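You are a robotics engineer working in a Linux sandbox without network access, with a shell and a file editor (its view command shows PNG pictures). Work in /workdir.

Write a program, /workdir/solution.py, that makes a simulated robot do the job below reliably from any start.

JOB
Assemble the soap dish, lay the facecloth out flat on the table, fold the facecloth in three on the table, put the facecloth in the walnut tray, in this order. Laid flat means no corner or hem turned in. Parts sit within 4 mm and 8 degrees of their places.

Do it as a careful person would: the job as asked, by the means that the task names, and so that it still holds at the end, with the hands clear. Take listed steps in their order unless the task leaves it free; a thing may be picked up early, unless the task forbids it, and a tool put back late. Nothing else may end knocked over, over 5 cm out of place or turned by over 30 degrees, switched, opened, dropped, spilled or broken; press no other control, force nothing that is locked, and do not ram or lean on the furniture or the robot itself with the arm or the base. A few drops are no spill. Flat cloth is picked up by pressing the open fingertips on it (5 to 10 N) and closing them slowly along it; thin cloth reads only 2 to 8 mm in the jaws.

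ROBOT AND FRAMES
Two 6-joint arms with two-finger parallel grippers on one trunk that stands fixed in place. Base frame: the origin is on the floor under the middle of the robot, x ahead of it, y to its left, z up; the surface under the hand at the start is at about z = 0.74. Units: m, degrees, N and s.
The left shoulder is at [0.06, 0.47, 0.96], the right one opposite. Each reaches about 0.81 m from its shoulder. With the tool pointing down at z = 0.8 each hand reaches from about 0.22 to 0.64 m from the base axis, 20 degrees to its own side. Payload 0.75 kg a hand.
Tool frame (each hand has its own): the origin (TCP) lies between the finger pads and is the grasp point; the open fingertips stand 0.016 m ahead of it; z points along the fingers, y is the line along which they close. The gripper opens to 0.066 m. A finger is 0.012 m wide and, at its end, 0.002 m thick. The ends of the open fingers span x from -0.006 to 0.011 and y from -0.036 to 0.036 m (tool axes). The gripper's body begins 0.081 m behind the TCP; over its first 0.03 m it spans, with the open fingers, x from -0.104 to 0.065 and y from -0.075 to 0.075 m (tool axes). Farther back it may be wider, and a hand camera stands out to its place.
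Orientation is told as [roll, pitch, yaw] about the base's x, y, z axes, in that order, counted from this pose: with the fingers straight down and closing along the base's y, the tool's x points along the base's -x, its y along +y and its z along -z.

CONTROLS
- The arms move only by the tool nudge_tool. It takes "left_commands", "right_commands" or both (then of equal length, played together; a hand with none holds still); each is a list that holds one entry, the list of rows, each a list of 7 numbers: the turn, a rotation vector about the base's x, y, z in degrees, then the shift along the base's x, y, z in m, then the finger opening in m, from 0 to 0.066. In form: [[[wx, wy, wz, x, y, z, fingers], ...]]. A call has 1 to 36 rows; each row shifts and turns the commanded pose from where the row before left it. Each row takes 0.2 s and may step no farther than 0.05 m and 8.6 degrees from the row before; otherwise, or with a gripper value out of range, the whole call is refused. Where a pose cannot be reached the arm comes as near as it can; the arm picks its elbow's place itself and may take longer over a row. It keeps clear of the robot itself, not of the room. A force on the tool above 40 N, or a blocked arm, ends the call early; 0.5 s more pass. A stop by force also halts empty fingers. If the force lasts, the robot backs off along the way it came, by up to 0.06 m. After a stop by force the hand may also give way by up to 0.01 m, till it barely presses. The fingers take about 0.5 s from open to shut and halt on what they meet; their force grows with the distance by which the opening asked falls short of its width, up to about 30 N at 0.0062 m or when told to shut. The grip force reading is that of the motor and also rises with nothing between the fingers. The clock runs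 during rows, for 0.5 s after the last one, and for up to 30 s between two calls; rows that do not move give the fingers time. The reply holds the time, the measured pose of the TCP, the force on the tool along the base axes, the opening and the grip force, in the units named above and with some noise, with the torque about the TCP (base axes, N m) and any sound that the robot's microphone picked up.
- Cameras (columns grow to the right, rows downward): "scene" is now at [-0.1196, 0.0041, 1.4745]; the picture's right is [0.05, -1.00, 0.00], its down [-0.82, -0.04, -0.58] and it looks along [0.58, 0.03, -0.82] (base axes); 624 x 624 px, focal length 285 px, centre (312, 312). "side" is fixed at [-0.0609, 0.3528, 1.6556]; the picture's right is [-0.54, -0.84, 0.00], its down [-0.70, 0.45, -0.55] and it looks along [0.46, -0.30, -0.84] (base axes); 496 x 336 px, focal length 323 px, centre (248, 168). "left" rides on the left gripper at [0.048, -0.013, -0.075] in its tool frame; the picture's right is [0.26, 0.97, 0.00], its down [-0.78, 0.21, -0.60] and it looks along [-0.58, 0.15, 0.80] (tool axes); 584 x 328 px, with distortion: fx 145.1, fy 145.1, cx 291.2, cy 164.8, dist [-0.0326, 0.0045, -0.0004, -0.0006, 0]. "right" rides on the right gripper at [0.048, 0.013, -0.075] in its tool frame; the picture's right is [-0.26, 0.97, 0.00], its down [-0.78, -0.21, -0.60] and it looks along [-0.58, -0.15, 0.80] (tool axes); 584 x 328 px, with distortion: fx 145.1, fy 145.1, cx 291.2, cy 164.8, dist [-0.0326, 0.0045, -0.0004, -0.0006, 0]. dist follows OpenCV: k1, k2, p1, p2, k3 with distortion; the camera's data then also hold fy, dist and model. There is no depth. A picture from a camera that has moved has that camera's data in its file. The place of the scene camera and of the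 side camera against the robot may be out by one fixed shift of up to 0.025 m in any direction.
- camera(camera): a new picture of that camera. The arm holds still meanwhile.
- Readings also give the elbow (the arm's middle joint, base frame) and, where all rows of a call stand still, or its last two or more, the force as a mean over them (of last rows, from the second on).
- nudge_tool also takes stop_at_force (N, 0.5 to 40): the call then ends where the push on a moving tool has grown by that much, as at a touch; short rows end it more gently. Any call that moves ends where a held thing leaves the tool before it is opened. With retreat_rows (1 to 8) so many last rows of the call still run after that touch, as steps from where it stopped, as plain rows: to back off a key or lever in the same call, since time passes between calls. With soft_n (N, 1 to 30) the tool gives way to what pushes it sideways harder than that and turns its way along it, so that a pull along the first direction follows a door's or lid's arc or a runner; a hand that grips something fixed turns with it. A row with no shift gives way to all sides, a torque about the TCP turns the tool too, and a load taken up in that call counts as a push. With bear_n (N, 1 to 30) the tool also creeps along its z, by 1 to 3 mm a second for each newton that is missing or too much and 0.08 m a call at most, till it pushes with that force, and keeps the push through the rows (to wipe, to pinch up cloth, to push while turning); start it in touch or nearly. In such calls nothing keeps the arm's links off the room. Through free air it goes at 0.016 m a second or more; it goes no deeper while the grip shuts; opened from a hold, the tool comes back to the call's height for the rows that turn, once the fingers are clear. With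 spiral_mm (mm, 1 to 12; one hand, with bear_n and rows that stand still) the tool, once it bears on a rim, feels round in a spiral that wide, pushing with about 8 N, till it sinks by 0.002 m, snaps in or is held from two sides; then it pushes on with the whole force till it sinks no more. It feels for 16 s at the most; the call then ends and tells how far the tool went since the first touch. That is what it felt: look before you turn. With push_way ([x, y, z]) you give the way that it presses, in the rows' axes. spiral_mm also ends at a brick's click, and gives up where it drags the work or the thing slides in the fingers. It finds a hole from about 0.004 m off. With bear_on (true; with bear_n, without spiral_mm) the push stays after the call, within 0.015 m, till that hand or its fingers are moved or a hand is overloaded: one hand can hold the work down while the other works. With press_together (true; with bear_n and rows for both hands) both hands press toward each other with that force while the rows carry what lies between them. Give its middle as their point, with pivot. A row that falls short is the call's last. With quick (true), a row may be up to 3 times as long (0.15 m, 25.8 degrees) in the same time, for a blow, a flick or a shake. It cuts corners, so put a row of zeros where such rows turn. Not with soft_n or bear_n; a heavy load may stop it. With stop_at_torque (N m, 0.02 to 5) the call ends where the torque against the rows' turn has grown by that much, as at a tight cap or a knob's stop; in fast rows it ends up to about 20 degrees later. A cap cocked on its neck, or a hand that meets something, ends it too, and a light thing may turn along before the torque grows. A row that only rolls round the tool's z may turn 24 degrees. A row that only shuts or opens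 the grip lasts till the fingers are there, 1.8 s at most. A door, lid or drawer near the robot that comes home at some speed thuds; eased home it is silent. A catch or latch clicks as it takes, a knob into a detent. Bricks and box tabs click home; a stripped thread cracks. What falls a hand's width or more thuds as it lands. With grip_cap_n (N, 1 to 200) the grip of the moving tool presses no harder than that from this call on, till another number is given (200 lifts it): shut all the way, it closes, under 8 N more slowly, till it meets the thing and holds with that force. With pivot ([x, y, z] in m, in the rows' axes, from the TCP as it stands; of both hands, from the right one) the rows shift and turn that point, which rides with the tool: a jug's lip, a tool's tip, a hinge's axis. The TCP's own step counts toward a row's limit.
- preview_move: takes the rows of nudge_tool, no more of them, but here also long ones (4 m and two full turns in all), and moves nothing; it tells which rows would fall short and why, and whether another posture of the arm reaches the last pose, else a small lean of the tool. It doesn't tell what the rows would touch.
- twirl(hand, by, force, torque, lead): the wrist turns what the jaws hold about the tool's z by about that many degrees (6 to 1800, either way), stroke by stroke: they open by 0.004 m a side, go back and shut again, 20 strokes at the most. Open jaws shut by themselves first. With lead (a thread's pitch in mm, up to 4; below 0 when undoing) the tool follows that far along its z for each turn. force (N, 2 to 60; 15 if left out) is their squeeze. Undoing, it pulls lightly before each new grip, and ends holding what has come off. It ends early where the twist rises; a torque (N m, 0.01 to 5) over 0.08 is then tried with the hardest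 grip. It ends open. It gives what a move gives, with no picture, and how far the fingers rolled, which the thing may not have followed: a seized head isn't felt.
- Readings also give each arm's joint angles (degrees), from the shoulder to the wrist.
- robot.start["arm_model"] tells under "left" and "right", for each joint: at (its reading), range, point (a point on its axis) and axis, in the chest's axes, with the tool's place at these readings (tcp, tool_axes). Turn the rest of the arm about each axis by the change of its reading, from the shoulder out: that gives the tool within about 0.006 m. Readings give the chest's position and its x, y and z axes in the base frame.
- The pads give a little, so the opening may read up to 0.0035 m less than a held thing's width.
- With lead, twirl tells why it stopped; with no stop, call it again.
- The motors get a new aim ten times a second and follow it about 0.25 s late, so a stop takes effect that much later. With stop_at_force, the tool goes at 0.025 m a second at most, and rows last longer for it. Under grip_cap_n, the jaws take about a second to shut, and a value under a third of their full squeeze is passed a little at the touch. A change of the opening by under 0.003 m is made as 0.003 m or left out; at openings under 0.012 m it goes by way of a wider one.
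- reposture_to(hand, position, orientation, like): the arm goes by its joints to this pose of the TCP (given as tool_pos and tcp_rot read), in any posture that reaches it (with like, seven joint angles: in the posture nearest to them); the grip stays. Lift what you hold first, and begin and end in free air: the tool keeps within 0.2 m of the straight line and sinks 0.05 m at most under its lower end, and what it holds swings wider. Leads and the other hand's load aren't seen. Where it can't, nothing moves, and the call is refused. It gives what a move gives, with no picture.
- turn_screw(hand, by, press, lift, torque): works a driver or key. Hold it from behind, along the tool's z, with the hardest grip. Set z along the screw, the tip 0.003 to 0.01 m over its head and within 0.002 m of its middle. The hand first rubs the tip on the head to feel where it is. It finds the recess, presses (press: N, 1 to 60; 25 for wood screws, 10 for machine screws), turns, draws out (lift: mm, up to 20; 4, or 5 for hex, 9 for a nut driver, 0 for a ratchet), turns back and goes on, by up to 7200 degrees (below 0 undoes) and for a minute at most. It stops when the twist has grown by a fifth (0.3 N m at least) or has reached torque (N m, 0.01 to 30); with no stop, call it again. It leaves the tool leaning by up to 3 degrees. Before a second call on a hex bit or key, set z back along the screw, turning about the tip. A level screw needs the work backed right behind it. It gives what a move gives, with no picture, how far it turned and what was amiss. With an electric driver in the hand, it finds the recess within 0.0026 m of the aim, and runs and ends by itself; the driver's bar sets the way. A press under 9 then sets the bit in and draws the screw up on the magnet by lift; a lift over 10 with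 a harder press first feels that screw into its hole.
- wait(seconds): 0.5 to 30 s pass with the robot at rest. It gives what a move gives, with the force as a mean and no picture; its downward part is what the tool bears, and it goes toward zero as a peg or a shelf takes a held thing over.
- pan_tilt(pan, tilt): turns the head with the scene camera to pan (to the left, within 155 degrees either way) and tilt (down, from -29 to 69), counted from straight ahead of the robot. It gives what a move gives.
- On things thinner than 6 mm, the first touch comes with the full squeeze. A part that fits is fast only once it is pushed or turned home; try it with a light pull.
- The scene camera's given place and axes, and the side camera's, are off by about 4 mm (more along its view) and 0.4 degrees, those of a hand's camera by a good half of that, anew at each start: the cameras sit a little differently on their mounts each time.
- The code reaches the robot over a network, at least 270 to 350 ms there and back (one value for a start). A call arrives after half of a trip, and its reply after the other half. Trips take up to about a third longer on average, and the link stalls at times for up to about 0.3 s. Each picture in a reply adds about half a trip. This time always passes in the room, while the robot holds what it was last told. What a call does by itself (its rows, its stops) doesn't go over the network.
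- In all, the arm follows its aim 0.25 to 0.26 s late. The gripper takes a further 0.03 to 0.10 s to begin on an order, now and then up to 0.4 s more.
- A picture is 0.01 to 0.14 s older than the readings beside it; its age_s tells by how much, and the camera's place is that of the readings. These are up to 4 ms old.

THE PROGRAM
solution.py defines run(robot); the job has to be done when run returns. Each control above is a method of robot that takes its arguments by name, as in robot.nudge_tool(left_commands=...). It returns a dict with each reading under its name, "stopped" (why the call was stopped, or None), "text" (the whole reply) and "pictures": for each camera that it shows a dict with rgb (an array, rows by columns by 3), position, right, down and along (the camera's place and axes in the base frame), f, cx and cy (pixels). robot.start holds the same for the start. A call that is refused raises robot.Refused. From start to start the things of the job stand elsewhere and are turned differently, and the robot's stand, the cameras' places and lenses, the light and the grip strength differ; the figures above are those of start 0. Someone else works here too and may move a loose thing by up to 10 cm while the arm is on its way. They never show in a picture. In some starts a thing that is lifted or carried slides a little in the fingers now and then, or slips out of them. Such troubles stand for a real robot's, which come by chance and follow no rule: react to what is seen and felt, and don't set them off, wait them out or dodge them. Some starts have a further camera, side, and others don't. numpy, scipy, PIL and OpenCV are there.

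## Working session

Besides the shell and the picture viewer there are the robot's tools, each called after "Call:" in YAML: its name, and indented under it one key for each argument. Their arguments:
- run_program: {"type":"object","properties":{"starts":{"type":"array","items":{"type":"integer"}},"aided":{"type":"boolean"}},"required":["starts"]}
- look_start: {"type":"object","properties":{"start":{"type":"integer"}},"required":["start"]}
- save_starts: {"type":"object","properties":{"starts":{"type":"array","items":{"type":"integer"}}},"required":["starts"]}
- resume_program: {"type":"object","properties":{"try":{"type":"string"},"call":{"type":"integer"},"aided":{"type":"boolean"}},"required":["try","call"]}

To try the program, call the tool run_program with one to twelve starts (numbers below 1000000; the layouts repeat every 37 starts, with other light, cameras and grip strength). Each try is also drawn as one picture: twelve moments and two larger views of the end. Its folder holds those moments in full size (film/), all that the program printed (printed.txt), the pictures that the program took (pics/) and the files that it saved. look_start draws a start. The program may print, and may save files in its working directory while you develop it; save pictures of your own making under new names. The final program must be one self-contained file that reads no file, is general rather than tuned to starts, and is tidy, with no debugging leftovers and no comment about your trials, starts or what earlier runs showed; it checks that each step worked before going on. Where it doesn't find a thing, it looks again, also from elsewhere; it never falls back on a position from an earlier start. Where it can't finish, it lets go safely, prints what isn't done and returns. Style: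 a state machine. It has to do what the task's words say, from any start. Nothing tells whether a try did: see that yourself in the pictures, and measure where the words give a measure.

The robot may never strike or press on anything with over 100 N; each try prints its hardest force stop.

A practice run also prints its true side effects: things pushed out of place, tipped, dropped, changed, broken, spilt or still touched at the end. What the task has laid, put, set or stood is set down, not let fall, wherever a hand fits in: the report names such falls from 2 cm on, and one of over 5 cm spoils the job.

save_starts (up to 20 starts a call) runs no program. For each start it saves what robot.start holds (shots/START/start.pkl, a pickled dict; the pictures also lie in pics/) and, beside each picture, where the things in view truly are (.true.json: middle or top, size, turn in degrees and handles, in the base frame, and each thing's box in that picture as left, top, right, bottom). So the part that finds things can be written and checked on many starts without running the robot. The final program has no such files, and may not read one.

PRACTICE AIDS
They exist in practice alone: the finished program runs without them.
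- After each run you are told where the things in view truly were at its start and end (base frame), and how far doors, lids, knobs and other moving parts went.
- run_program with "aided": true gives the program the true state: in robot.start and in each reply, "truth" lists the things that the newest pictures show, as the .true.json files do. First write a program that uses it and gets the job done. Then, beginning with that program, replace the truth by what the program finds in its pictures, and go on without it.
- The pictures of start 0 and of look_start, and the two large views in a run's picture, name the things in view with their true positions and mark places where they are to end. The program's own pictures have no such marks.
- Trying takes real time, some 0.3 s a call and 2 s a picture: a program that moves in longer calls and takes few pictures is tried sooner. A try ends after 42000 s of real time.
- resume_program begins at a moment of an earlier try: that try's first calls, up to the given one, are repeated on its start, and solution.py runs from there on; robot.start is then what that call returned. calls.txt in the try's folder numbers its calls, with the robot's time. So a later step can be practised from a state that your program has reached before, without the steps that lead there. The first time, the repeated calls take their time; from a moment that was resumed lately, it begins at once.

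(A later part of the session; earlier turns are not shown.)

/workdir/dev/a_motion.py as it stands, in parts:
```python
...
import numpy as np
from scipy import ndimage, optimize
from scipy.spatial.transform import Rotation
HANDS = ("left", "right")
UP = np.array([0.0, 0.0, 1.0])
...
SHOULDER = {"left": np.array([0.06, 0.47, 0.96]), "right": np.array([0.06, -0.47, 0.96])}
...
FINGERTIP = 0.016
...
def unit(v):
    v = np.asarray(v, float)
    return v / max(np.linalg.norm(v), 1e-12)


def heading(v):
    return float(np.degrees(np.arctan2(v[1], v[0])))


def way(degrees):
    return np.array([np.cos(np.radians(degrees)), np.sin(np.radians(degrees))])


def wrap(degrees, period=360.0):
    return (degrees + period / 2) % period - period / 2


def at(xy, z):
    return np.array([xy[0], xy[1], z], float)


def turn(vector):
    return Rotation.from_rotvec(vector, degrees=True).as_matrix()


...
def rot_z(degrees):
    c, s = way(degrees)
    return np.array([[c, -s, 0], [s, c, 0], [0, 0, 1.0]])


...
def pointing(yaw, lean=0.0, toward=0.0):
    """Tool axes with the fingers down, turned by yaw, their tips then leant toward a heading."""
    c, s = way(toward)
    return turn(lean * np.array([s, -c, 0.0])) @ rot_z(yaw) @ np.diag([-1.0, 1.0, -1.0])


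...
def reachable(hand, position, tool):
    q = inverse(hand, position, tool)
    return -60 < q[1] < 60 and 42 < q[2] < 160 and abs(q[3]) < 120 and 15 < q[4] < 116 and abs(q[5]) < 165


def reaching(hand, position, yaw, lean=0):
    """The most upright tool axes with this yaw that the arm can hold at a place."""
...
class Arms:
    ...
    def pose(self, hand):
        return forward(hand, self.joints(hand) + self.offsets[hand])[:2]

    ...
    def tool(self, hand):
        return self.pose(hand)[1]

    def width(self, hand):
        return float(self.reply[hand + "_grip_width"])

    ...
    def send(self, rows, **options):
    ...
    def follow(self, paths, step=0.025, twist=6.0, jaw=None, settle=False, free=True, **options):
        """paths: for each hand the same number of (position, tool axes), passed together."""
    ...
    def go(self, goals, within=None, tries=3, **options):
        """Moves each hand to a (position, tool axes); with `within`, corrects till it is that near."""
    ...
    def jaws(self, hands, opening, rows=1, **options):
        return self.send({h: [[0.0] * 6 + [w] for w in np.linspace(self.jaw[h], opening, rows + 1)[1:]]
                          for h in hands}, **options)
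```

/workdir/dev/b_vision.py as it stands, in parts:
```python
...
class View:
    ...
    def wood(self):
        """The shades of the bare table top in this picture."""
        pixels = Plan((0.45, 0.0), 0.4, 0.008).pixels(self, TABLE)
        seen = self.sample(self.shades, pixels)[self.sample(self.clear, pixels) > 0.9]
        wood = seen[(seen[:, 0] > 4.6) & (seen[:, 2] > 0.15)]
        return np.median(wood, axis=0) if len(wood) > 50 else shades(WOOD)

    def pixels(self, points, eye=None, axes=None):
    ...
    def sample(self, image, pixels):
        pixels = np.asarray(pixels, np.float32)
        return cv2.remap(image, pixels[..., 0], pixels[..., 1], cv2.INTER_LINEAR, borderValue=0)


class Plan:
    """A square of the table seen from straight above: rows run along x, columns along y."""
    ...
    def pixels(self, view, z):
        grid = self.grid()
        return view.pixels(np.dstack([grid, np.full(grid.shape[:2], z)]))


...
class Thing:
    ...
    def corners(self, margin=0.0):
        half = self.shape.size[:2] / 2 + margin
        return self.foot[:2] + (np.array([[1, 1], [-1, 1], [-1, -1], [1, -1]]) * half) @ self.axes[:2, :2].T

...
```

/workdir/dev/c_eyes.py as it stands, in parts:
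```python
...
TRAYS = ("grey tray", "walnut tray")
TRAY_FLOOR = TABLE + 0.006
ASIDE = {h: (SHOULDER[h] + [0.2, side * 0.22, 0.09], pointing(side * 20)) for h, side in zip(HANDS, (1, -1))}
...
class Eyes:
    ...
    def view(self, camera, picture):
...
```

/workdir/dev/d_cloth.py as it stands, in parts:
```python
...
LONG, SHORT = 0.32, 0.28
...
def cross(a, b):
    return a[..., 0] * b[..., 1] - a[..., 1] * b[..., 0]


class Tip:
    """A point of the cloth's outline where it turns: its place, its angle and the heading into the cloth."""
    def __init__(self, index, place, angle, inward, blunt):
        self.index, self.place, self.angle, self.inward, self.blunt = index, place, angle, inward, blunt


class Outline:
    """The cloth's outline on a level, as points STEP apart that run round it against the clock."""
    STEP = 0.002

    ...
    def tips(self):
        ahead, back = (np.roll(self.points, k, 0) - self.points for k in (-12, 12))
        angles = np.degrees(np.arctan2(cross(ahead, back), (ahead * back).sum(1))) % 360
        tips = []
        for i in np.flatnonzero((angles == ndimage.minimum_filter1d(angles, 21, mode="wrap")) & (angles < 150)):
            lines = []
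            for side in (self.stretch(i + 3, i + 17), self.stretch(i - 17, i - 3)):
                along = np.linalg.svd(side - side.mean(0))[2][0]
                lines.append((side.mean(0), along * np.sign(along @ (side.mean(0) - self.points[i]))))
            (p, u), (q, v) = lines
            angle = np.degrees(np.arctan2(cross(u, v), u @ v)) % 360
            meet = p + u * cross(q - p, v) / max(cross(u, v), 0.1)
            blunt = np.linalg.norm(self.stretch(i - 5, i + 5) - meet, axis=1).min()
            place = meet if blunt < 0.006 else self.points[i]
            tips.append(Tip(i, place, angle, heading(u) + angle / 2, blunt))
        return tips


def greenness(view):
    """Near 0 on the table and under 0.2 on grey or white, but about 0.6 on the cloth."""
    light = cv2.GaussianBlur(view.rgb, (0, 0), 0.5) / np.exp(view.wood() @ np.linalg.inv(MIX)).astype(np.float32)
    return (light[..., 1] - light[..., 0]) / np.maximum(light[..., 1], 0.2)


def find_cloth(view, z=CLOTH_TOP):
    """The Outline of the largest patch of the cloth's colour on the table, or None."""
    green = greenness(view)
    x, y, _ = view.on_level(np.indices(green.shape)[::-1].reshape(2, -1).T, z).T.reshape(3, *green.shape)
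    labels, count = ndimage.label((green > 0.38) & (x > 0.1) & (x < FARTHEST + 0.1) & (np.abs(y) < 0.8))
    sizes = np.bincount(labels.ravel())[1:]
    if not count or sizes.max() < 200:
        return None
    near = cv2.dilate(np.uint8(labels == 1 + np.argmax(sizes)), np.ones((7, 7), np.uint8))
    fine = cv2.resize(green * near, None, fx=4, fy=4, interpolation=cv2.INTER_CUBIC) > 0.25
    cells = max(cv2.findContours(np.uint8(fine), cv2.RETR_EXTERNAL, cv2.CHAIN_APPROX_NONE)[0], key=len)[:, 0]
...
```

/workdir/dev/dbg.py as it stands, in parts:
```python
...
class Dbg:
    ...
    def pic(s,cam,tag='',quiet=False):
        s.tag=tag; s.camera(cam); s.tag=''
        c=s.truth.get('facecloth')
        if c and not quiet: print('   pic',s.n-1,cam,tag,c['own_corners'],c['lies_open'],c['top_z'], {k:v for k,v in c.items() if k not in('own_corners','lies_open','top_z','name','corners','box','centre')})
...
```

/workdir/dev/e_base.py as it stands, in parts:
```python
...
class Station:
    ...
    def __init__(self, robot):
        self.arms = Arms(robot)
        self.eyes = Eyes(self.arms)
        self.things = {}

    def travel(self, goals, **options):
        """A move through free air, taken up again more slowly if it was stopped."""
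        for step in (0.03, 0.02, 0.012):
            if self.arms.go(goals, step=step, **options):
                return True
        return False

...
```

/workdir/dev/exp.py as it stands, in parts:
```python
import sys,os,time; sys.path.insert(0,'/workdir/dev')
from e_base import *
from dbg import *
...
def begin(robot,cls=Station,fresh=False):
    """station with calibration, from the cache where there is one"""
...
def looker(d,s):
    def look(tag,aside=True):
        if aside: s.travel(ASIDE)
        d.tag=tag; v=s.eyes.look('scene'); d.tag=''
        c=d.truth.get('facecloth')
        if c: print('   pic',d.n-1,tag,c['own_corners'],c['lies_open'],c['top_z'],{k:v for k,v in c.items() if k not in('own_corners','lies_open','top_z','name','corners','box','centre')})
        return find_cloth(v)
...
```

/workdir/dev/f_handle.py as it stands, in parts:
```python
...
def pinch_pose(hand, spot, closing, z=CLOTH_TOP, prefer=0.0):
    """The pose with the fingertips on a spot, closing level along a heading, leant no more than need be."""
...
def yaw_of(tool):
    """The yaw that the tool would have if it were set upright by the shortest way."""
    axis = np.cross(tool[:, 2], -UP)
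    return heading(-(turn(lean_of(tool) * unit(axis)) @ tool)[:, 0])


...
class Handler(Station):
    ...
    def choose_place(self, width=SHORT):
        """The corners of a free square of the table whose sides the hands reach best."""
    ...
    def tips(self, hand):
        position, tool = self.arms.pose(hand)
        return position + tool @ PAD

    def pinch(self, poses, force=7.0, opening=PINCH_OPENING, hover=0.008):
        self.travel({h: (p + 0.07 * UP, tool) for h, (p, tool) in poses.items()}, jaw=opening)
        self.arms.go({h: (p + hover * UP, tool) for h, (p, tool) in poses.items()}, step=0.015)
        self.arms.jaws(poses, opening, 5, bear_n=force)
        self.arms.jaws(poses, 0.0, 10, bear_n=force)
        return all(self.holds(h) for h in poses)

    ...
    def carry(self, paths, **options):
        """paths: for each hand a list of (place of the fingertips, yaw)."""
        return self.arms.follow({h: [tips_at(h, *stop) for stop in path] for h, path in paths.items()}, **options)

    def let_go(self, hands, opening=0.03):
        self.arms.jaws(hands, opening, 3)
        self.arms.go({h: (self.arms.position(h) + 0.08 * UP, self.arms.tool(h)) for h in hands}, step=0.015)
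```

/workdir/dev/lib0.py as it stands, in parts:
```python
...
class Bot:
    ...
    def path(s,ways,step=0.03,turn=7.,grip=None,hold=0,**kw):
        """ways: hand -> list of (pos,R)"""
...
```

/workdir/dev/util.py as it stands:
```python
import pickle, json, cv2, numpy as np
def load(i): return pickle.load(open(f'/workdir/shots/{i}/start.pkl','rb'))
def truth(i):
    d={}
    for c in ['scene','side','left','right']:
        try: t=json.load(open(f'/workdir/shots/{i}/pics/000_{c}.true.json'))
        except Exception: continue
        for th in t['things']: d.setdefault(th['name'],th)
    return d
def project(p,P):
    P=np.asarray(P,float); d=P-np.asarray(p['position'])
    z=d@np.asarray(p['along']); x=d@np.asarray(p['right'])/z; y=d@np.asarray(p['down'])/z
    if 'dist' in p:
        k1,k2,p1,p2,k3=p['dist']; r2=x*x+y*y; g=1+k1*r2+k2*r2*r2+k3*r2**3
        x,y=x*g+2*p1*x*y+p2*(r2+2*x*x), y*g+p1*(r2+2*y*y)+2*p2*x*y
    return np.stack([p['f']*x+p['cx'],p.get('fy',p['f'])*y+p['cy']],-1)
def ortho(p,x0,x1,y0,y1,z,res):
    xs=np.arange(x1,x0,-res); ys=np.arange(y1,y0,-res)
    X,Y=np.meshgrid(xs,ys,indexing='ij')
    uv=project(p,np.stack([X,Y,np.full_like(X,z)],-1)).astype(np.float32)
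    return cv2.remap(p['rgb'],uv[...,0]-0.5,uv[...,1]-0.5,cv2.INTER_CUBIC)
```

Call:
resume_program:
  try: "016_start0"
  call: 10
  aided: true

```text
start 0: the program ran to its end; ended at 76 s after 17 calls; force stops 0; side effects: none; picture: runs/019_start0/film.png
truly, at the start (base frame, m): china soap dish middle [0.283, 0.198, 0.755], turned -1.0 degrees; bamboo soap rack middle [0.284, 0.298, 0.756], turned -1.0 degrees; pink rose soap middle [0.285, 0.386, 0.758], turned -1.0 degrees; facecloth middle [0.536, 0.316, 0.757], its own corners [[0.64, 0.279, 0.753], [0.553, 0.354, 0.742], [0.555, 0.388, 0.756], [0.485, 0.198, 0.743]], 35% lying open; table top [0.588, -0.128, 0.74], turned 90.0 degrees; walnut tray top [0.416, -0.32, 0.746], turned 74.0 degrees; grey soap tray middle [0.284, 0.286, 0.746], turned -91.0 degrees; walnut tray middle [0.416, -0.32, 0.753], turned -106.0 degrees
truly, at the end (base frame, m): china soap dish middle [0.283, 0.198, 0.755], turned -1.0 degrees; bamboo soap rack middle [0.284, 0.298, 0.756], turned -1.0 degrees; pink rose soap middle [0.285, 0.386, 0.758], turned -1.0 degrees; facecloth middle [0.389, -0.013, 0.743], its own corners [[0.231, -0.138, 0.754], [0.227, 0.122, 0.755], [0.546, 0.127, 0.745], [0.551, -0.149, 0.751]], 99% lying open; table top [0.588, -0.128, 0.74], turned 90.0 degrees; walnut tray top [0.416, -0.32, 0.746], turned 74.0 degrees
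   pic 0 before [[0.575, -0.108, 0.743], [0.52, 0.152, 0.743], [0.349, 0.066, 0.751], [0.264, -0.179, 0.751]] 0.85 0.765 {}
[[0.25121153813859454, 0.11433079631027326], [0.5710166027847052, 0.1254986352550736], [0.5807884618614054, -0.15433079631027324], [0.26098339721529473, -0.16549863525507358]]
pinched    t=51.9 stop=None | l [0.5144, 0.1233, 0.7592] [0.5, -1.1, -34.3] F[-13.4, 10.6, 11.2] w0.004 | r [0.5688, -0.0946, 0.7603] [2.7, -23.9, 67.4] F[-18.1, -10.1, 10.4] w0.004
{'left': -88.00000000000001, 'right': 91.99999999999999}
up         t=56.1 stop=None | l [0.4559, 0.0813, 1.1292] [13.4, -15.8, -92.7] F[-14.8, 13.3, -11.6] w0.004 | r [0.4648, -0.1299, 1.1045] [-7.3, -8.3, 91.4] F[0.1, 0.3, -7.0] w0.004
   pic 1 scene up [[0.464, -0.129, 1.089], [0.464, 0.078, 1.105], [0.417, 0.136, 0.824], [0.484, -0.122, 0.79]] 0.13 1.124 {}
span 0.220 gain 0.0128 0.004 0.004 None
span 0.228 gain 0.0082 0.004 0.004 None
span 0.231 gain 0.0029 0.004 0.004 None
   pic 2 scene taut [[0.45, -0.142, 1.076], [0.449, 0.091, 1.069], [0.414, 0.116, 0.782], [0.456, -0.153, 0.779]] 0.08 1.093 {}
laid       t=66.1 stop=None | l [0.2664, 0.0909, 0.7745] [1.1, -1.0, -92.7] F[3.4, -16.7, 4.7] w0.004 | r [0.2796, -0.1551, 0.7751] [1.5, 1.0, 89.8] F[3.0, 16.1, 4.7] w0.004
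[0.272 0.096 0.758] [ 0.283 -0.147  0.758]
   pic 3 laid [[0.231, -0.138, 0.754], [0.227, 0.122, 0.755], [0.546, 0.127, 0.745], [0.551, -0.149, 0.751]] 0.99 0.755 {}
```

Call:
resume_program:
  try: "016_start3"
  call: 36
  aided: true

```text
start 3: the program ran to its end; ended at 163 s after 17 calls; force stops 0; side effects: none; picture: runs/020_start3/film.png
truly, at the start (base frame, m): china soap dish middle [0.289, 0.099, 0.755], turned 3.0 degrees; bamboo soap rack middle [0.283, 0.199, 0.756], turned 3.0 degrees; pink rose soap middle [0.278, 0.287, 0.758], turned 3.0 degrees; facecloth middle [0.533, 0.24, 0.757], its own corners [[0.652, 0.215, 0.747], [0.547, 0.288, 0.743], [0.497, 0.37, 0.764], [0.451, 0.122, 0.743]], 38% lying open; table top [0.588, -0.229, 0.74], turned 90.0 degrees; walnut tray top [0.397, -0.441, 0.746], turned 69.0 degrees; grey soap tray middle [0.284, 0.187, 0.746], turned -87.0 degrees
truly, at the end (base frame, m): china soap dish middle [0.289, 0.099, 0.755], turned 3.0 degrees; bamboo soap rack middle [0.283, 0.199, 0.756], turned 3.0 degrees; pink rose soap middle [0.278, 0.287, 0.758], turned 3.0 degrees; facecloth middle [0.436, -0.108, 0.743], its own corners [[0.619, -0.22, 0.743], [0.571, 0.054, 0.744], [0.258, 0.006, 0.743], [0.295, -0.262, 0.743]], 100% lying open; table top [0.588, -0.229, 0.74], turned 90.0 degrees; walnut tray top [0.397, -0.441, 0.746], turned 69.0 degrees; walnut tray middle [0.397, -0.441, 0.753], turned -111.0 degrees
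   pic 0 before [[0.619, -0.16, 0.743], [0.593, 0.02, 0.743], [0.279, -0.012, 0.745], [0.32, -0.283, 0.743]] 0.84 0.773 {}
[[0.2503887471681048, -0.0043252064281086855], [0.5633959794029226, 0.0622065346335743], [0.6216112528318952, -0.2116747935718913], [0.30860402059707737, -0.2782065346335743]]
pinched    t=136.5 stop=stopped in row 8 (left hand): the held thing left the tool; the commanded pose is now the measured one | l [0.2997, -0.0302, 0.7606] [-3.4, -2.7, 50.8] F[3.3, -6.0, 0.9] w0.0118 | r [0.3384, -0.2691, 0.7594] [1.2, 0.9, -37.7] F[-2.9, -1.8, 3.2] w0.0074
{'left': 101.99999999999997, 'right': -78.00000000000003}
up         t=140.7 stop=None | l [0.4437, 0.0131, 1.0994] [-20.8, 24.6, 95.9] F[-8.0, 8.6, -9.1] w0.0037 | r [0.5004, -0.2163, 1.095] [8.1, 3.7, -77.2] F[-19.4, -10.7, -11.9] w0.0041
   pic 1 scene up [[0.535, -0.231, 0.794], [0.456, 0.029, 0.784], [0.449, 0.004, 1.088], [0.502, -0.208, 1.079]] 0.11 1.103 {}
span 0.234 gain 0.0104 0.0037 0.0041 None
span 0.241 gain 0.0068 0.0037 0.0041 None
span 0.244 gain 0.0030 0.0037 0.0041 None
   pic 2 scene taut [[0.513, -0.235, 0.791], [0.436, 0.026, 0.78], [0.439, 0.017, 1.079], [0.492, -0.216, 1.079]] 0.06 1.1 {}
laid       t=152.2 stop=None | l [0.2713, -0.0057, 0.7755] [-11.8, 32.7, 92.5] F[7.3, -18.9, -4.5] w0.0037 | r [0.3346, -0.2591, 0.7855] [-0.1, 1.5, -80.1] F[2.7, 11.6, 3.6] w0.0041 left hand out of reach, approached as far as the arm can: row 30 (row 30: the arm would meet the robot's body; short by 0.016 m and 2.0 degrees)
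[ 0.291 -0.01   0.764] [ 0.337 -0.253  0.768]
   pic 3 laid [[0.619, -0.22, 0.743], [0.571, 0.054, 0.744], [0.258, 0.006, 0.743], [0.295, -0.262, 0.743]] 1.0 0.752 {}
```

Call:
resume_program:
  try: "016_start5"
  call: 33
  aided: true

```text
start 5: the program ran to its end; ended at 147 s after 17 calls; force stops 0; side effects: none; picture: runs/021_start5/film.png
truly, at the start (base frame, m): china soap dish middle [0.304, 0.111, 0.755], turned 2.0 degrees; bamboo soap rack middle [0.3, 0.211, 0.756], turned 2.0 degrees; pink rose soap middle [0.297, 0.299, 0.758], turned 2.0 degrees; facecloth middle [0.521, 0.145, 0.757], its own corners [[0.62, 0.116, 0.771], [0.537, 0.179, 0.742], [0.547, 0.207, 0.762], [0.458, 0.026, 0.743]], 34% lying open; table top [0.588, -0.229, 0.74], turned 90.0 degrees; walnut tray top [0.384, -0.415, 0.746], turned 85.0 degrees; grey soap tray middle [0.3, 0.199, 0.746], turned -88.0 degrees; walnut tray middle [0.384, -0.415, 0.753], turned -95.0 degrees
truly, at the end (base frame, m): china soap dish middle [0.304, 0.111, 0.755], turned 2.0 degrees; bamboo soap rack middle [0.3, 0.211, 0.756], turned 2.0 degrees; pink rose soap middle [0.297, 0.299, 0.758], turned 2.0 degrees; facecloth middle [0.407, -0.106, 0.744], its own corners [[0.329, -0.254, 0.754], [0.287, 0.007, 0.758], [0.54, 0.056, 0.743], [0.584, -0.218, 0.743]], 89% lying open; table top [0.588, -0.229, 0.74], turned 90.0 degrees; walnut tray top [0.384, -0.415, 0.746], turned 85.0 degrees; walnut tray middle [0.384, -0.415, 0.753], turned -95.0 degrees
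   pic 0 before [[0.617, -0.178, 0.743], [0.529, 0.079, 0.743], [0.381, -0.028, 0.751], [0.311, -0.285, 0.746]] 0.86 0.765 {}
[[0.2501200146446764, -0.001910623004999723], [0.5652584956085831, 0.053656793848418], [0.6138799853553236, -0.22208937699500028], [0.29874150439141695, -0.277656793848418]]
pinched    t=115.7 stop=None | l [0.5266, 0.0462, 0.7593] [1.1, -18.0, -24.1] F[-9.2, 7.2, 11.0] w0.0046 | r [0.6067, -0.1575, 0.7602] [-1.2, -21.3, 68.8] F[-12.1, -6.9, 11.1] w0.0031
{'left': -80.0, 'right': 100.00000000000001}
up         t=120.1 stop=None | l [0.457, -0.005, 1.1086] [17.7, -29.8, -83.4] F[-4.1, 5.2, -9.0] w0.0042 | r [0.5005, -0.2074, 1.127] [-9.0, -4.6, 100.9] F[-15.8, -9.7, -11.5] w0.0028
   pic 1 scene up [[0.505, -0.214, 1.111], [0.465, -0.009, 1.094], [0.422, 0.008, 0.809], [0.508, -0.25, 0.818]] 0.11 1.117 {}
span 0.219 gain 0.0113 0.0042 0.0028 None
span 0.228 gain 0.0086 0.0042 0.0028 None
span 0.230 gain 0.0025 0.0042 0.0028 None
   pic 2 scene taut [[0.489, -0.221, 1.073], [0.45, 0.008, 1.068], [0.404, 0.018, 0.781], [0.488, -0.239, 0.78]] 0.11 1.079 {}
laid       t=130.6 stop=None | l [0.2708, -0.017, 0.7749] [2.5, -1.2, -81.0] F[5.6, -17.2, 3.5] w0.0041 | r [0.3131, -0.2507, 0.7717] [-0.6, -0.7, 101.1] F[2.4, 14.6, 4.5] w0.0028
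[ 0.271 -0.015  0.761] [ 0.317 -0.254  0.757]
   pic 3 laid [[0.329, -0.254, 0.754], [0.287, 0.007, 0.758], [0.54, 0.056, 0.743], [0.584, -0.218, 0.743]] 0.89 0.769 {}
```

```bash
cd /workdir; python3 dev/t_out.py 019,020,021 '*laid' 3 0.23; cp view/s.png view/a.png; sed -i 's/^ds=sorted(glob.glob(f.\/workdir\/runs\/{run}. + (.. if ._. in run else .\*.)))/ds=[d for r in run.split(",") for d in sorted(glob.glob(f"\/workdir\/runs\/{r}" + ("" if "_" in r else "*")))]/' dev/sheet.py; python3 dev/sheet.py 019,020,021 '*taut' 3; python3 -c "
import cv2,numpy as np
a=cv2.imread('view/a.png'); b=cv2.imread('view/s.png'); cv2.imwrite('view/s.png',np.vstack([b,a]))"
```

```text
3
['/workdir/runs/019_start0', '/workdir/runs/020_start3', '/workdir/runs/021_start5'] 3
```

View /workdir/view/s.png

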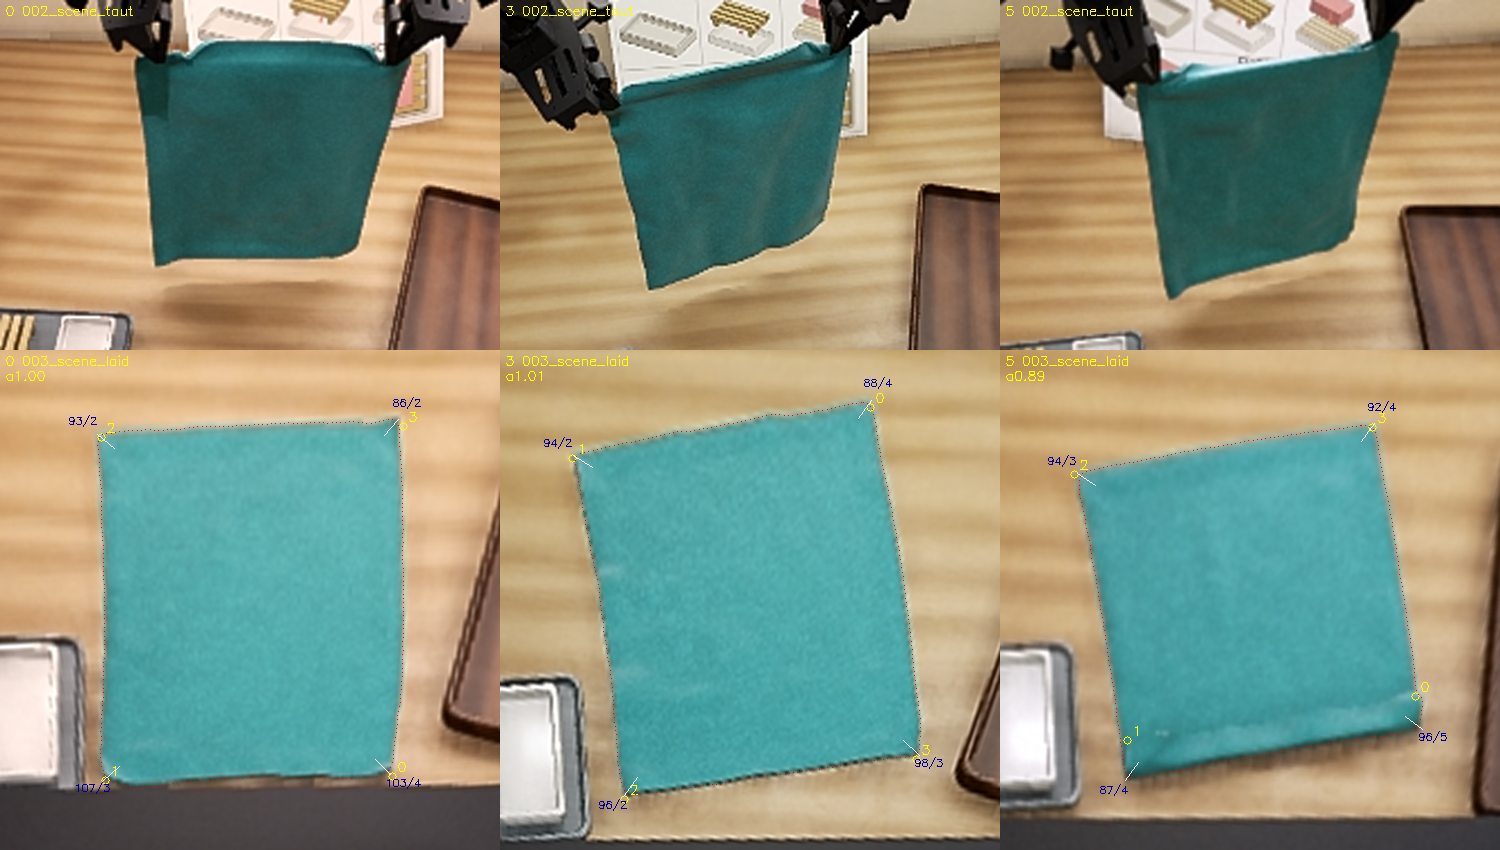

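```bash
cd /workdir; python3 - <<'EOF'
s=open('dev/f_handle.py').read()
s=s.replace('''        self.arms.jaws(poses, 0.0, 10, bear_n=force)
''','''        closing = [[0.0] * 6 + [w] for w in np.r_[np.arange(opening - 0.005, 0.013, -0.005), 0.0, 0.0]]
        if not self.arms.send(dict.fromkeys(poses, closing), bear_n=force):
            self.arms.jaws(poses, 0.0, 2)
''')
open('dev/f_handle.py','w').write(s)
EOF
cat > solution.py <<'EOF'
import sys; sys.path.insert(0,'/workdir/dev')
from exp import *
from f_handle import *
def run(robot):
    d,s=begin(robot,Handler); a=s.arms; look=looker(d,s)
    o=look('before'); K=s.choose_place()+[0.02,0]
    u=unit(K[1]-K[0]); v=unit(K[0]-K[3]); m=(K[0]+K[3])/2; sg={'left':1,'right':-1}
    for inset,opening in [(0.008,0.04),(0.0,0.04),(0.012,0.025),(0.005,0.03)]*2:
        pair={h:min(o.tips(),key=lambda t:np.linalg.norm(t.place-K[k])) for h,k in zip(HANDS,(1,2))}
        ok=s.pinch({h:pinch_pose(h,t.place+inset*way(t.inward),t.inward) for h,t in pair.items()},opening=opening)
        print('--',inset,opening,ok,a.width('left'),a.width('right'),a.reply['stopped'],a.reply['t'])
        p={h:s.tips(h) for h in HANDS}; span=np.linalg.norm(p['left']-p['right']); spin=heading(v)-heading(p['left']-p['right'])
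        yaw={h:yaw_of(a.tool(h))+spin for h in HANDS}; yaw={h:yaw[h]+wrap(heading(v)-yaw[h],180) for h in HANDS}
        stop=lambda h,x,z,w:(at(m+x*u+sg[h]*v*w/2,z),yaw[h])
        if ok:
            s.carry({h:[(at(p[h],0.80),yaw_of(a.tool(h))),stop(h,0.27,1.08,0.26)] for h in HANDS}); d.pic('scene','up',True)
            C=d.corners(); print('   span %.3f'%np.linalg.norm(s.tips('left')-s.tips('right')),[ (C[np.linalg.norm(C-s.tips(h),axis=1).argmin()]-s.tips(h)).round(3).tolist() for h in HANDS],a.width('left'),a.width('right'))
            s.carry({h:[stop(h,x,z,0.26) for x,z in ((0.32,1.07),(0.30,1.04),(0.06,0.785),(0.03,0.752))] for h in HANDS}); print('   tips',s.tips('left'),s.tips('right'),a.reply['stopped'])
        s.let_go(HANDS); o=look('i%d_o%d'%(inset*1000,opening*1000))
EOF
```

```text
(no output)
```

Call:
resume_program:
  try: "016_start11"
  call: 24
  aided: true

```text
start 11: the program crashed; ended at 183 s after 32 calls; force stops 0; side effects: none; picture: runs/022_start11/film.png
truly, at the start (base frame, m): china soap dish middle [0.293, 0.243, 0.755], turned 2.0 degrees; bamboo soap rack middle [0.333, 0.325, 0.754], turned -2.0 degrees; pink rose soap middle [0.285, 0.431, 0.758], turned 2.0 degrees; facecloth middle [0.588, 0.295, 0.757], its own corners [[0.707, 0.278, 0.743], [0.597, 0.341, 0.743], [0.595, 0.371, 0.762], [0.503, 0.163, 0.743]], 36% lying open; table top [0.588, -0.128, 0.74], turned 90.0 degrees; walnut tray top [0.435, -0.373, 0.746], turned 83.0 degrees; grey soap tray middle [0.289, 0.331, 0.746], turned -88.0 degrees; walnut tray middle [0.435, -0.373, 0.753], turned -97.0 degrees
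truly, at the end (base frame, m): china soap dish middle [0.293, 0.243, 0.755], turned 2.0 degrees; bamboo soap rack middle [0.333, 0.325, 0.754], turned -2.0 degrees; pink rose soap middle [0.285, 0.431, 0.758], turned 2.0 degrees; facecloth middle [0.485, -0.133, 0.751], its own corners [[0.54, -0.274, 0.743], [0.471, -0.011, 0.755], [0.546, -0.213, 0.769], [0.292, -0.152, 0.754]], 45% lying open; table top [0.588, -0.128, 0.74], turned 90.0 degrees; walnut tray top [0.435, -0.373, 0.746], turned 83.0 degrees
   pic 0 before [[0.586, -0.107, 0.743], [0.561, 0.159, 0.743], [0.245, 0.113, 0.744], [0.268, -0.155, 0.743]] 0.97 0.752 {}
-- 0.008 0.04 True 0.0044 0.002 None 93.0
   span 0.234 [[-0.001, -0.002, 0.0], [0.002, -0.009, -0.003]] 0.0041 0.0017
   tips [0.295 0.13  0.761] [ 0.296 -0.13   0.76 ] None
   pic 2 i8_o40 [[0.28, -0.139, 0.747], [0.275, 0.134, 0.755], [0.593, 0.146, 0.744], [0.604, -0.131, 0.743]] 1.0 0.755 {}
-- 0.0 0.04 False 0.0 0.002 None 132.8
   pic 3 i0_o40 [[0.294, -0.139, 0.747], [0.292, 0.135, 0.754], [0.61, 0.141, 0.743], [0.617, -0.129, 0.747]] 1.0 0.754 {}
-- 0.012 0.025 True 0.002 0.002 None 164.1
   span 0.231 [[0.0, -0.24, -0.002], [-0.003, -0.008, 0.004]] 0.0 0.002
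   tips [0.3   0.136 0.759] [ 0.301 -0.136  0.765] None
   pic 5 i12_o25 [[0.54, -0.274, 0.743], [0.471, -0.011, 0.755], [0.546, -0.213, 0.769], [0.292, -0.152, 0.754]] 0.45 0.776 {}
Traceback (most recent call last):
  File "solution.py", line 10, in run
    ok=s.pinch({h:pinch_pose(h,t.place+inset*way(t.inward),t.inward) for h,t in pair.items()},opening=opening)
  File "/workdir/dev/f_handle.py", line 70, in pinch
    self.travel({h: (p + 0.07 * UP, tool) for h, (p, tool) in poses.items()}, jaw=opening)
                                                 ^^^^^^^^^
TypeError: cannot unpack non-iterable NoneType object
```

```bash
cd /workdir; python3 - <<'EOF'
s=open('dev/d_cloth.py').read()
s=s.replace('''        return tips


def greenness''','''        return tips

    def rectangle(self, along):
        """Its four sharpest tips, if it fills them: near left, far left, far right, near right, seen along a heading."""
        tips = sorted(sorted(self.tips(), key=Tip.doubt)[:4], key=lambda t: (-t.inward + along - 45 + 45) % 360)
        if len(tips) < 4:
            return None
        corners = np.array([t.place for t in tips])
        spanned = cross(corners[2] - corners[0], corners[1] - corners[3]) / 2
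        return tips if abs(self.area / max(spanned, 1e-6) - 1) < 0.08 else None


def sides(tips):
    """The lengths of a rectangle's left, far, right and near side."""
    corners = np.array([t.place for t in tips])
    return np.linalg.norm(np.roll(corners, -1, 0) - corners, axis=1)


def greenness''')
s=s.replace("(-t.inward + along - 45 + 45) % 360","(along - t.inward) % 360")
s=s.replace('''= index, place, angle, inward, blunt
''','''= index, place, angle, inward, blunt

    def doubt(self):
        """Under 1 for what looks like a flat corner of the cloth."""
        return ((self.angle - 92) / 14) ** 2 + (max(self.blunt - 0.004, 0) / 0.003) ** 2
''')
s+='''

def find_leaflet(view):
    """The places on the table that the white leaflet at the back stands on or hides."""
    plan = Plan((0.7, 0.0), 0.7, 0.01)
    light, red, yellow = np.moveaxis(view.sample(view.shades, plan.pixels(view, TABLE)) - view.wood(), -1, 0)
    grid = plan.grid()
    labels, count = ndimage.label((light > -0.15) & (yellow < -0.3) & (red > -0.7) & (np.abs(grid[..., 0] - 0.75) < 0.2))
    sizes = np.bincount(labels.ravel())[1:]
    return grid[np.isin(labels, 1 + np.flatnonzero(sizes > 30))] if count else np.zeros((0, 2))
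'''
open('dev/d_cloth.py','w').write(s)
s=open('dev/e_base.py').read()
s=s.replace("        self.things = {}\n","        self.things = {}\n        self.leaflet = np.zeros((0, 2))\n")
open('dev/e_base.py','w').write(s)
EOF
cat > dev/f_handle.py <<'EOF'
from e_base import *  # JOIN

PAD = np.array([0.0044, 0.0, FINGERTIP])    # the middle between the fingertips, in the tool's axes
DECK_FRONT, DECK_TOP = 0.195, 0.83
RIM = 0.008
PINCH_OPENING, PINCH_INSET = 0.04, 0.013
CORNERS = np.array([[-1, 1], [1, 1], [1, -1], [-1, -1]]) / 2      # near left, far left, far right, near right
SIGN = {"left": 1, "right": -1}


def hand_points(opening):
    """Points on the outside of the fingers and of the gripper's body, in the tool's axes."""
    rings = [((-0.002, 0.011), opening / 2 + 0.003, 0.016), ((-0.005, 0.011), opening / 2 + 0.009, 0.006),
             ((-0.008, 0.012), opening / 2 + 0.016, -0.004), ((-0.015, 0.015), opening / 2 + 0.028, -0.025),
             ((0.04, 0.065), 0.03, -0.07), ((-0.04, 0.04), 0.075, -0.081), ((-0.104, 0.065), 0.04, -0.081)]
    return np.array([(x, sign * y, z) for xs, y, z in rings for x in xs for sign in (1, -1)])


def lean_of(tool):
    return float(np.degrees(np.arccos(np.clip(-tool[2, 2], -1, 1))))


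def yaw_of(tool):
    """The yaw that the tool would have if it were set upright by the shortest way."""
    return heading(-(turn(lean_of(tool) * unit(np.cross(tool[:, 2], -UP))) @ tool)[:, 0])


def tips_at(hand, place, yaw):
    tool = reaching(hand, place + FINGERTIP * UP, yaw)
    return place - tool @ PAD, tool


class Handler(Station):
    """Knows where a hand fits, and pinches, carries and lets go of cloth."""

    def room(self, places):
        """How far places on the table are from the nearest tray."""
        return np.minimum(*(self.things[name].distance(places) for name in TRAYS))

    def leaflet_room(self, places):
        if not len(self.leaflet):
            return np.full(np.shape(places)[:-1], 1.0)
        return spatial.cKDTree(self.leaflet).query(np.asarray(places)[..., :2])[0]

    def fits(self, position, tool, opening):
        """Whether a hand in this pose is clear of the deck, the leaflet, the trays and what is on the grey one."""
        points = position + hand_points(opening) @ tool.T
        height = points[:, 2] - TABLE
        blocked = (points[:, 0] < DECK_FRONT) & (points[:, 2] < DECK_TOP)
        blocked |= self.leaflet_room(points) < 0.02 - 0.1 * height
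        for name, thing in self.things.items():
            distance = thing.distance(points)
            over = distance < 0.003 if name != "walnut tray" else np.abs(distance + RIM / 2) < RIM / 2 + 0.003
            blocked |= over & (points[:, 2] < thing.foot[2] + thing.shape.size[2] + 0.004)
        return not blocked.any()

    def floor(self, place):
        return TRAY_FLOOR if self.things["walnut tray"].distance(place) < 0 else TABLE

    def pinch_pose(self, hand, tip, inset=PINCH_INSET):
        """The best pose for pinching up a tip of the cloth, with both fingertips level: (cost, pose or None)."""
        spot = tip.place + inset * way(tip.inward)
        spot = at(spot, self.floor(spot) + 0.003)
        outward = heading(spot - SHOULDER[hand])
        options = [(lean / 30) ** 2 + (skew / 30) ** 2 for skew in (0, 15, -15, 30, -30, 45, -45) for lean in range(0, 49, 4)]
        for k in np.argsort(options, kind="stable"):
            yaw = wrap(tip.inward - 90 + (0, 15, -15, 30, -30, 45, -45)[k // 13], 180)
            tool = pointing(yaw, 4 * (k % 13), outward + wrap(yaw - outward, 180))
            position = spot - tool @ PAD
            if reachable(hand, position, tool) and self.fits(position, tool, PINCH_OPENING):
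                return options[k], (position, tool)
        return np.inf, None

    def choose_place(self, width=SHORT):
        """The corners of a free place on the table for the flat cloth, where the hands reach them best."""
        own = CORNERS * [LONG + SHORT - width, width]
        rim = np.vstack([np.linspace(own[i - 1], own[i], 15, endpoint=False) for i in (1, 2, 3, 0)])
        centres = Plan((0.44, -0.06), 0.16, 0.005).grid().reshape(-1, 1, 2)
        shoulders = np.array([SHOULDER[h][:2] for h in ("left", "left", "right", "right")])
        best = (np.inf, None)
        for yaw in range(-21, 40, 3):
            places = centres + rim @ rot_z(yaw)[:2, :2].T
            corners = places[:, ::15]
            room = self.room(places).min(1)
            cost = np.linalg.norm(corners - shoulders, axis=2).max(1) - 2 * np.minimum(room, 0.04) - 6 * np.minimum(room, 0.02)
            cost += 10 * np.maximum(0.26 - corners[..., 0].min(1), 0) + 3 * np.maximum(corners[..., 0].max(1) - 0.63, 0)
            cost += 3 * np.maximum(0.11 - self.leaflet_room(corners[:, 1:3]).min(1), 0)
            if cost.min() < best[0]:
                best = (cost.min(), corners[cost.argmin()])
        return best[1]

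    def tips(self, hand):
        position, tool = self.arms.pose(hand)
        return position + tool @ PAD

    def holds(self, hand):
        return self.arms.width(hand) > 0.0012

    def pinch(self, tips, inset=PINCH_INSET):
        """Pinches up a tip of the cloth with each of these hands, if it is still there; whether all hold it."""
        poses = {h: self.pinch_pose(h, tip, inset)[1] for h, tip in tips.items()}
        self.travel({h: (p + 0.07 * UP, tool) for h, (p, tool) in poses.items()}, jaw=PINCH_OPENING)
        for hand, tip in tips.items():
            outline = find_cloth(self.eyes.look(hand), self.floor(tip.place) + 0.003)
            if outline is None or np.linalg.norm(outline.points - tip.place, axis=1).min() > 0.02:
                return False
            seen = min(outline.tips(), key=lambda t: np.linalg.norm(t.place - tip.place), default=tip)
            print("      seen", hand, (seen.place - tip.place).round(3), round(seen.angle), round(tip.angle))  # DEV
            if np.linalg.norm(seen.place - tip.place) < 0.025:
                poses[hand] = (poses[hand][0] + at(seen.place - tip.place, 0), poses[hand][1])
        self.arms.go({h: (p + 0.03 * UP, tool) for h, (p, tool) in poses.items()}, step=0.02)
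        self.arms.go({h: (p + 0.006 * UP, tool) for h, (p, tool) in poses.items()}, step=0.012)
        print("      off", *[(self.arms.position(h) - poses[h][0]).round(3) for h in poses], [round(lean_of(t)) for _, t in poses.values()])  # DEV
        return self.press_and_close(tips, PINCH_OPENING)

    def press_and_close(self, hands, opening):
        self.arms.jaws(hands, opening, 5, bear_n=7)
        closing = [[0.0] * 6 + [w] for w in np.r_[np.arange(opening - 0.005, 0.013, -0.005), 0.0, 0.0]]
        if not self.arms.send(dict.fromkeys(hands, closing), bear_n=7):
            self.arms.jaws(hands, 0.0, 2)
        print("      held", [self.arms.width(h) for h in hands])  # DEV
        return all(map(self.holds, hands))

    def carry(self, paths, **options):
        """paths: for each hand a list of (place of the fingertips, yaw). Whether all hands still hold the cloth."""
        paths = {h: [tips_at(h, *stop) for stop in path] for h, path in paths.items()}
        if not self.arms.follow(paths, **options):
            print("      cut short:", self.arms.reply["stopped"], [l for l in self.arms.reply["text"].split("\n") if "reach" in l])  # DEV
        return all(map(self.holds, paths))

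    def let_go(self, hands, opening=0.03):
        self.arms.jaws(hands, opening, 2)
        self.arms.go({h: (self.arms.position(h) + 0.08 * UP, self.arms.tool(h)) for h in hands}, step=0.015)
EOF
sed -i 's/^from scipy import ndimage, optimize/from scipy import ndimage, spatial/' dev/a_motion.py
cat > dev/g_spread.py <<'EOF'
from f_handle import *  # JOIN

LOW = TABLE + 0.012
DRAG_HEIGHT = TABLE + 0.025
CLOTH_REACH = 0.68


def between(a, b, share):
    return a + share * (b - a)


class ClothWork(Handler):
    """Drags, spreads, folds and stows the cloth."""

    def look_at_cloth(self):
        self.travel(ASIDE)
        self.scene = self.eyes.look("scene")
        self.leaflet = find_leaflet(self.scene)
        return find_cloth(self.scene)

    def best_pair(self, outline, avoid):
        """The two tips that most likely are neighbouring corners which the hands can take: (cost, tips by hand)."""
        tips = [t for t in outline.tips() if t.doubt() < 6]
        costs = {(h, t): self.pinch_pose(h, t)[0] for h in HANDS for t in tips}
        best = (np.inf, None)
        for left in tips:
            for right in tips:
                line = left.place - right.place
                span = np.linalg.norm(line)
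                if 0.17 < span < LONG + 0.02 and abs(wrap(heading(line) - 90)) < 110:
                    cost = left.doubt() + right.doubt() + 0.5 * (costs["left", left] + costs["right", right])
                    cost += max(SHORT - 0.02 - span, 0) / 0.02 + 2.0 * (span > SHORT + 0.015) + abs(wrap(heading(line) - 90)) / 90
                    cost += abs(abs(wrap(left.inward - right.inward)) - 90) / 30
                    cost += 3.0 * all(np.linalg.norm(t.place - avoid, axis=1).min() < 0.08 for t in (left, right))
                    if cost < best[0]:
                        best = (cost, {"left": left, "right": right})
        return best

    def best_drag(self, outline, place):
        """The tip, the hand and the path by which the cloth is best drawn open toward a corner of its place."""
        best = (np.inf, None)
        for tip in outline.tips():
            for hand in HANDS:
                cost = min(tip.doubt(), 6) + 0.5 * self.pinch_pose(hand, tip)[0]
                for corner in between(place, place.mean(0), 0.15):
                    path = [tip.place, corner]
                    via = between(place[1], place[2], 0.3) + 0.08 * unit(place[0] - place[1])
                    if self.things["grey tray"].distance(np.linspace(*path, 20)).min() < 0.12 and tip.place[1] > via[1] > corner[1]:
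                        path.insert(1, via)
                    places = np.vstack([np.linspace(a, b, 12)[1:] for a, b in zip(path, path[1:])])
                    within = np.linalg.norm(places - SHOULDER[hand][:2], axis=1) < CLOTH_REACH
                    places = places[:np.argmin(np.r_[within, False])]
                    run = np.linalg.norm(places[-1] - tip.place) if len(places) else 0.0
                    if run > 0.05:
                        total = cost + (wrap(heading(places[0] - tip.place) - tip.inward - 180) / 45) ** 2 - 6 * run
                        if total < best[0]:
                            best = (total, (hand, tip, places))
        return best[1]

    def drag(self, hand, tip, places):
        if self.pinch({hand: tip}):
            start, yaw = self.tips(hand), yaw_of(self.arms.tool(hand))
            spin = np.clip(wrap(heading(places[-1] - places[max(len(places) - 4, 0)]) - tip.inward - 180), -45, 45)
            stops = [(at(start, self.height_over(start)), yaw)]
            stops += [(at(p, self.height_over(p)), yaw + spin * k / len(places)) for k, p in enumerate(places) if k % 2]
            self.carry({hand: stops + [(at(places[-1], LOW), yaw + spin)]})
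        self.let_go([hand])

    def height_over(self, place):
        """How high the fingertips pass over a place when they drag the cloth."""
        if self.things["grey tray"].distance(place) < 0.04:
            return TABLE + 0.08
        return DRAG_HEIGHT + 0.025 * (self.things["walnut tray"].distance(place) < 0.03)

    def spread(self, tips):
        """Lifts the cloth by two corners, lets it hang and lays it down toward the robot. Returns where they lie."""
        line = tips["left"].place - tips["right"].place
        width = LONG if np.linalg.norm(line) > SHORT + 0.015 else SHORT
        place = self.choose_place(width)
        if self.pinch(tips):
            along, across, near = unit(place[1] - place[0]), heading(place[0] - place[3]), between(place[0], place[3], 0.5)
            middle = between(tips["left"].place, tips["right"].place, 0.5)
            yaws = {h: yaw_of(self.arms.tool(h)) for h in HANDS}
            hang = LONG + SHORT - width - 0.02

            def stops(centre, z, share=1.0):
                spin = share * wrap(across - heading(line))
                span = between(np.linalg.norm(line) - 0.03, width - 0.03, share)
                return {h: (at(centre + SIGN[h] * span / 2 * way(heading(line) + spin), z), np.clip(yaws[h] + spin, -75, 75))
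                        for h in HANDS}

            top = near + (hang + 0.02) * along
            rise = [stops(middle, TABLE + 0.06, 0.0)]
            rise += [stops(between(middle, top, k), TABLE + between(0.06, hang + 0.04, k), k) for k in (0.33, 0.67, 1.0)]
            fall = [stops(near + hang * along, TABLE + hang), stops(near + 0.06 * along, TABLE + 0.045),
                    stops(near + 0.025 * along, LOW)]
            for leg in (rise, fall):
                self.carry({h: [stop[h] for stop in leg] for h in HANDS})
            print("      laid at", *[self.tips(h) for h in HANDS])  # DEV
        self.let_go(HANDS)
        return place[[0, 3]]

    def fold(self, tips, goals, floor):
        """Carries two corners of the cloth over to lie at two places."""
        held = self.pinch(tips)
        if held:
            paths = {}
            for hand, other in zip(HANDS, HANDS[::-1]):
                start, yaw = self.tips(hand)[:2], yaw_of(self.arms.tool(hand))
                end = goals[hand] + 0.013 * unit(goals[other] - goals[hand]) - 0.025 * unit(goals[hand] - tips[hand].place)
                paths[hand] = [(at(between(start, end, share), floor + z), yaw)
                               for share, z in ((0.1, 0.035), (0.5, 0.08), (0.8, 0.04), (1.0, 0.012))]
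            held = self.carry({h: path[:-1] for h, path in paths.items()}, step=0.02)
            held = self.carry({h: path[-1:] for h, path in paths.items()}, step=0.012)
            print("      off", *[(self.tips(h) - paths[h][-1][0]).round(3) for h in HANDS])  # DEV
        self.let_go(HANDS)
        return held
EOF
cat >> dev/exp.py <<'EOF'
def flat(o):
    r=o.rectangle(0)
    return r and max(t.doubt() for t in r)<1.5 and np.all(np.abs(sides(r)-[LONG,SHORT-.005]*2)<0.016) and r
def flatten(d,s,tag=''):
    avoid=np.zeros((1,2))
    for i in range(8):
        d.tag=tag+'s%d'%i; o=s.look_at_cloth(); d.tag=''
        c=d.truth['facecloth']; r=o.rectangle(0)
        print('  look',d.n-1,c['lies_open'],c['top_z'],'area %.2f'%(o.area/.0896),r and (sides(r).round(3).tolist(),[round(t.doubt(),1) for t in r]),'t',s.arms.reply['t'])
        if flat(o) and max(s.pinch_pose(h,t)[0] for h,t in zip(('left','left','right','right'),r))<2: return r
        cost,pair=s.best_pair(o,avoid)
        if cost<5:
            print('   spread %.1f'%cost,*[t.place for t in pair.values()]); avoid=s.spread(pair)
        else:
            hand,tip,places=s.best_drag(o,s.choose_place()); print('   drag (pair %.1f)'%cost,hand,tip.place,places[-1]); s.drag(hand,tip,places)
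def foldit(d,s,r):
    C=np.array([t.place for t in r])
    ok=s.fold(dict(left=r[0],right=r[3]),dict(left=between(C[0],C[1],0.61),right=between(C[3],C[2],0.61)),TABLE+0.006)
    d.tag='f1'; o=s.look_at_cloth(); r=o.rectangle(0); T0=d.corners()
    def rel(T): # true corners along the cloth, from its far edge
        u=unit(C[1]+C[2]-C[0]-C[3]); return sorted(((T[:,:2]-(C[1]+C[2])/2)@u).round(3).tolist())
    print('  f1',ok,d.truth['facecloth']['lies_open'],d.truth['facecloth']['top_z'],r and sides(r),rel(T0))
    D=np.array([t.place for t in r])
    ok=s.fold(dict(left=r[1],right=r[2]),dict(left=between(D[0],D[1],0.02),right=between(D[3],D[2],0.02)),TABLE+0.014)
    d.tag='f2'; o=s.look_at_cloth(); d.tag=''; r=o.rectangle(0)
    print('  f2',ok,d.truth['facecloth']['lies_open'],d.truth['facecloth']['top_z'],r and sides(r),rel(d.corners()))
    return o
EOF
sed -i 's/^from e_base import \*/from g_spread import */' dev/exp.py
cat > solution.py <<'EOF'
import sys; sys.path.insert(0,'/workdir/dev')
from exp import *
def run(robot):
    d,s=begin(robot,ClothWork)
    r=flatten(d,s)
    foldit(d,s,r)
EOF
```

```text
(no output)
```

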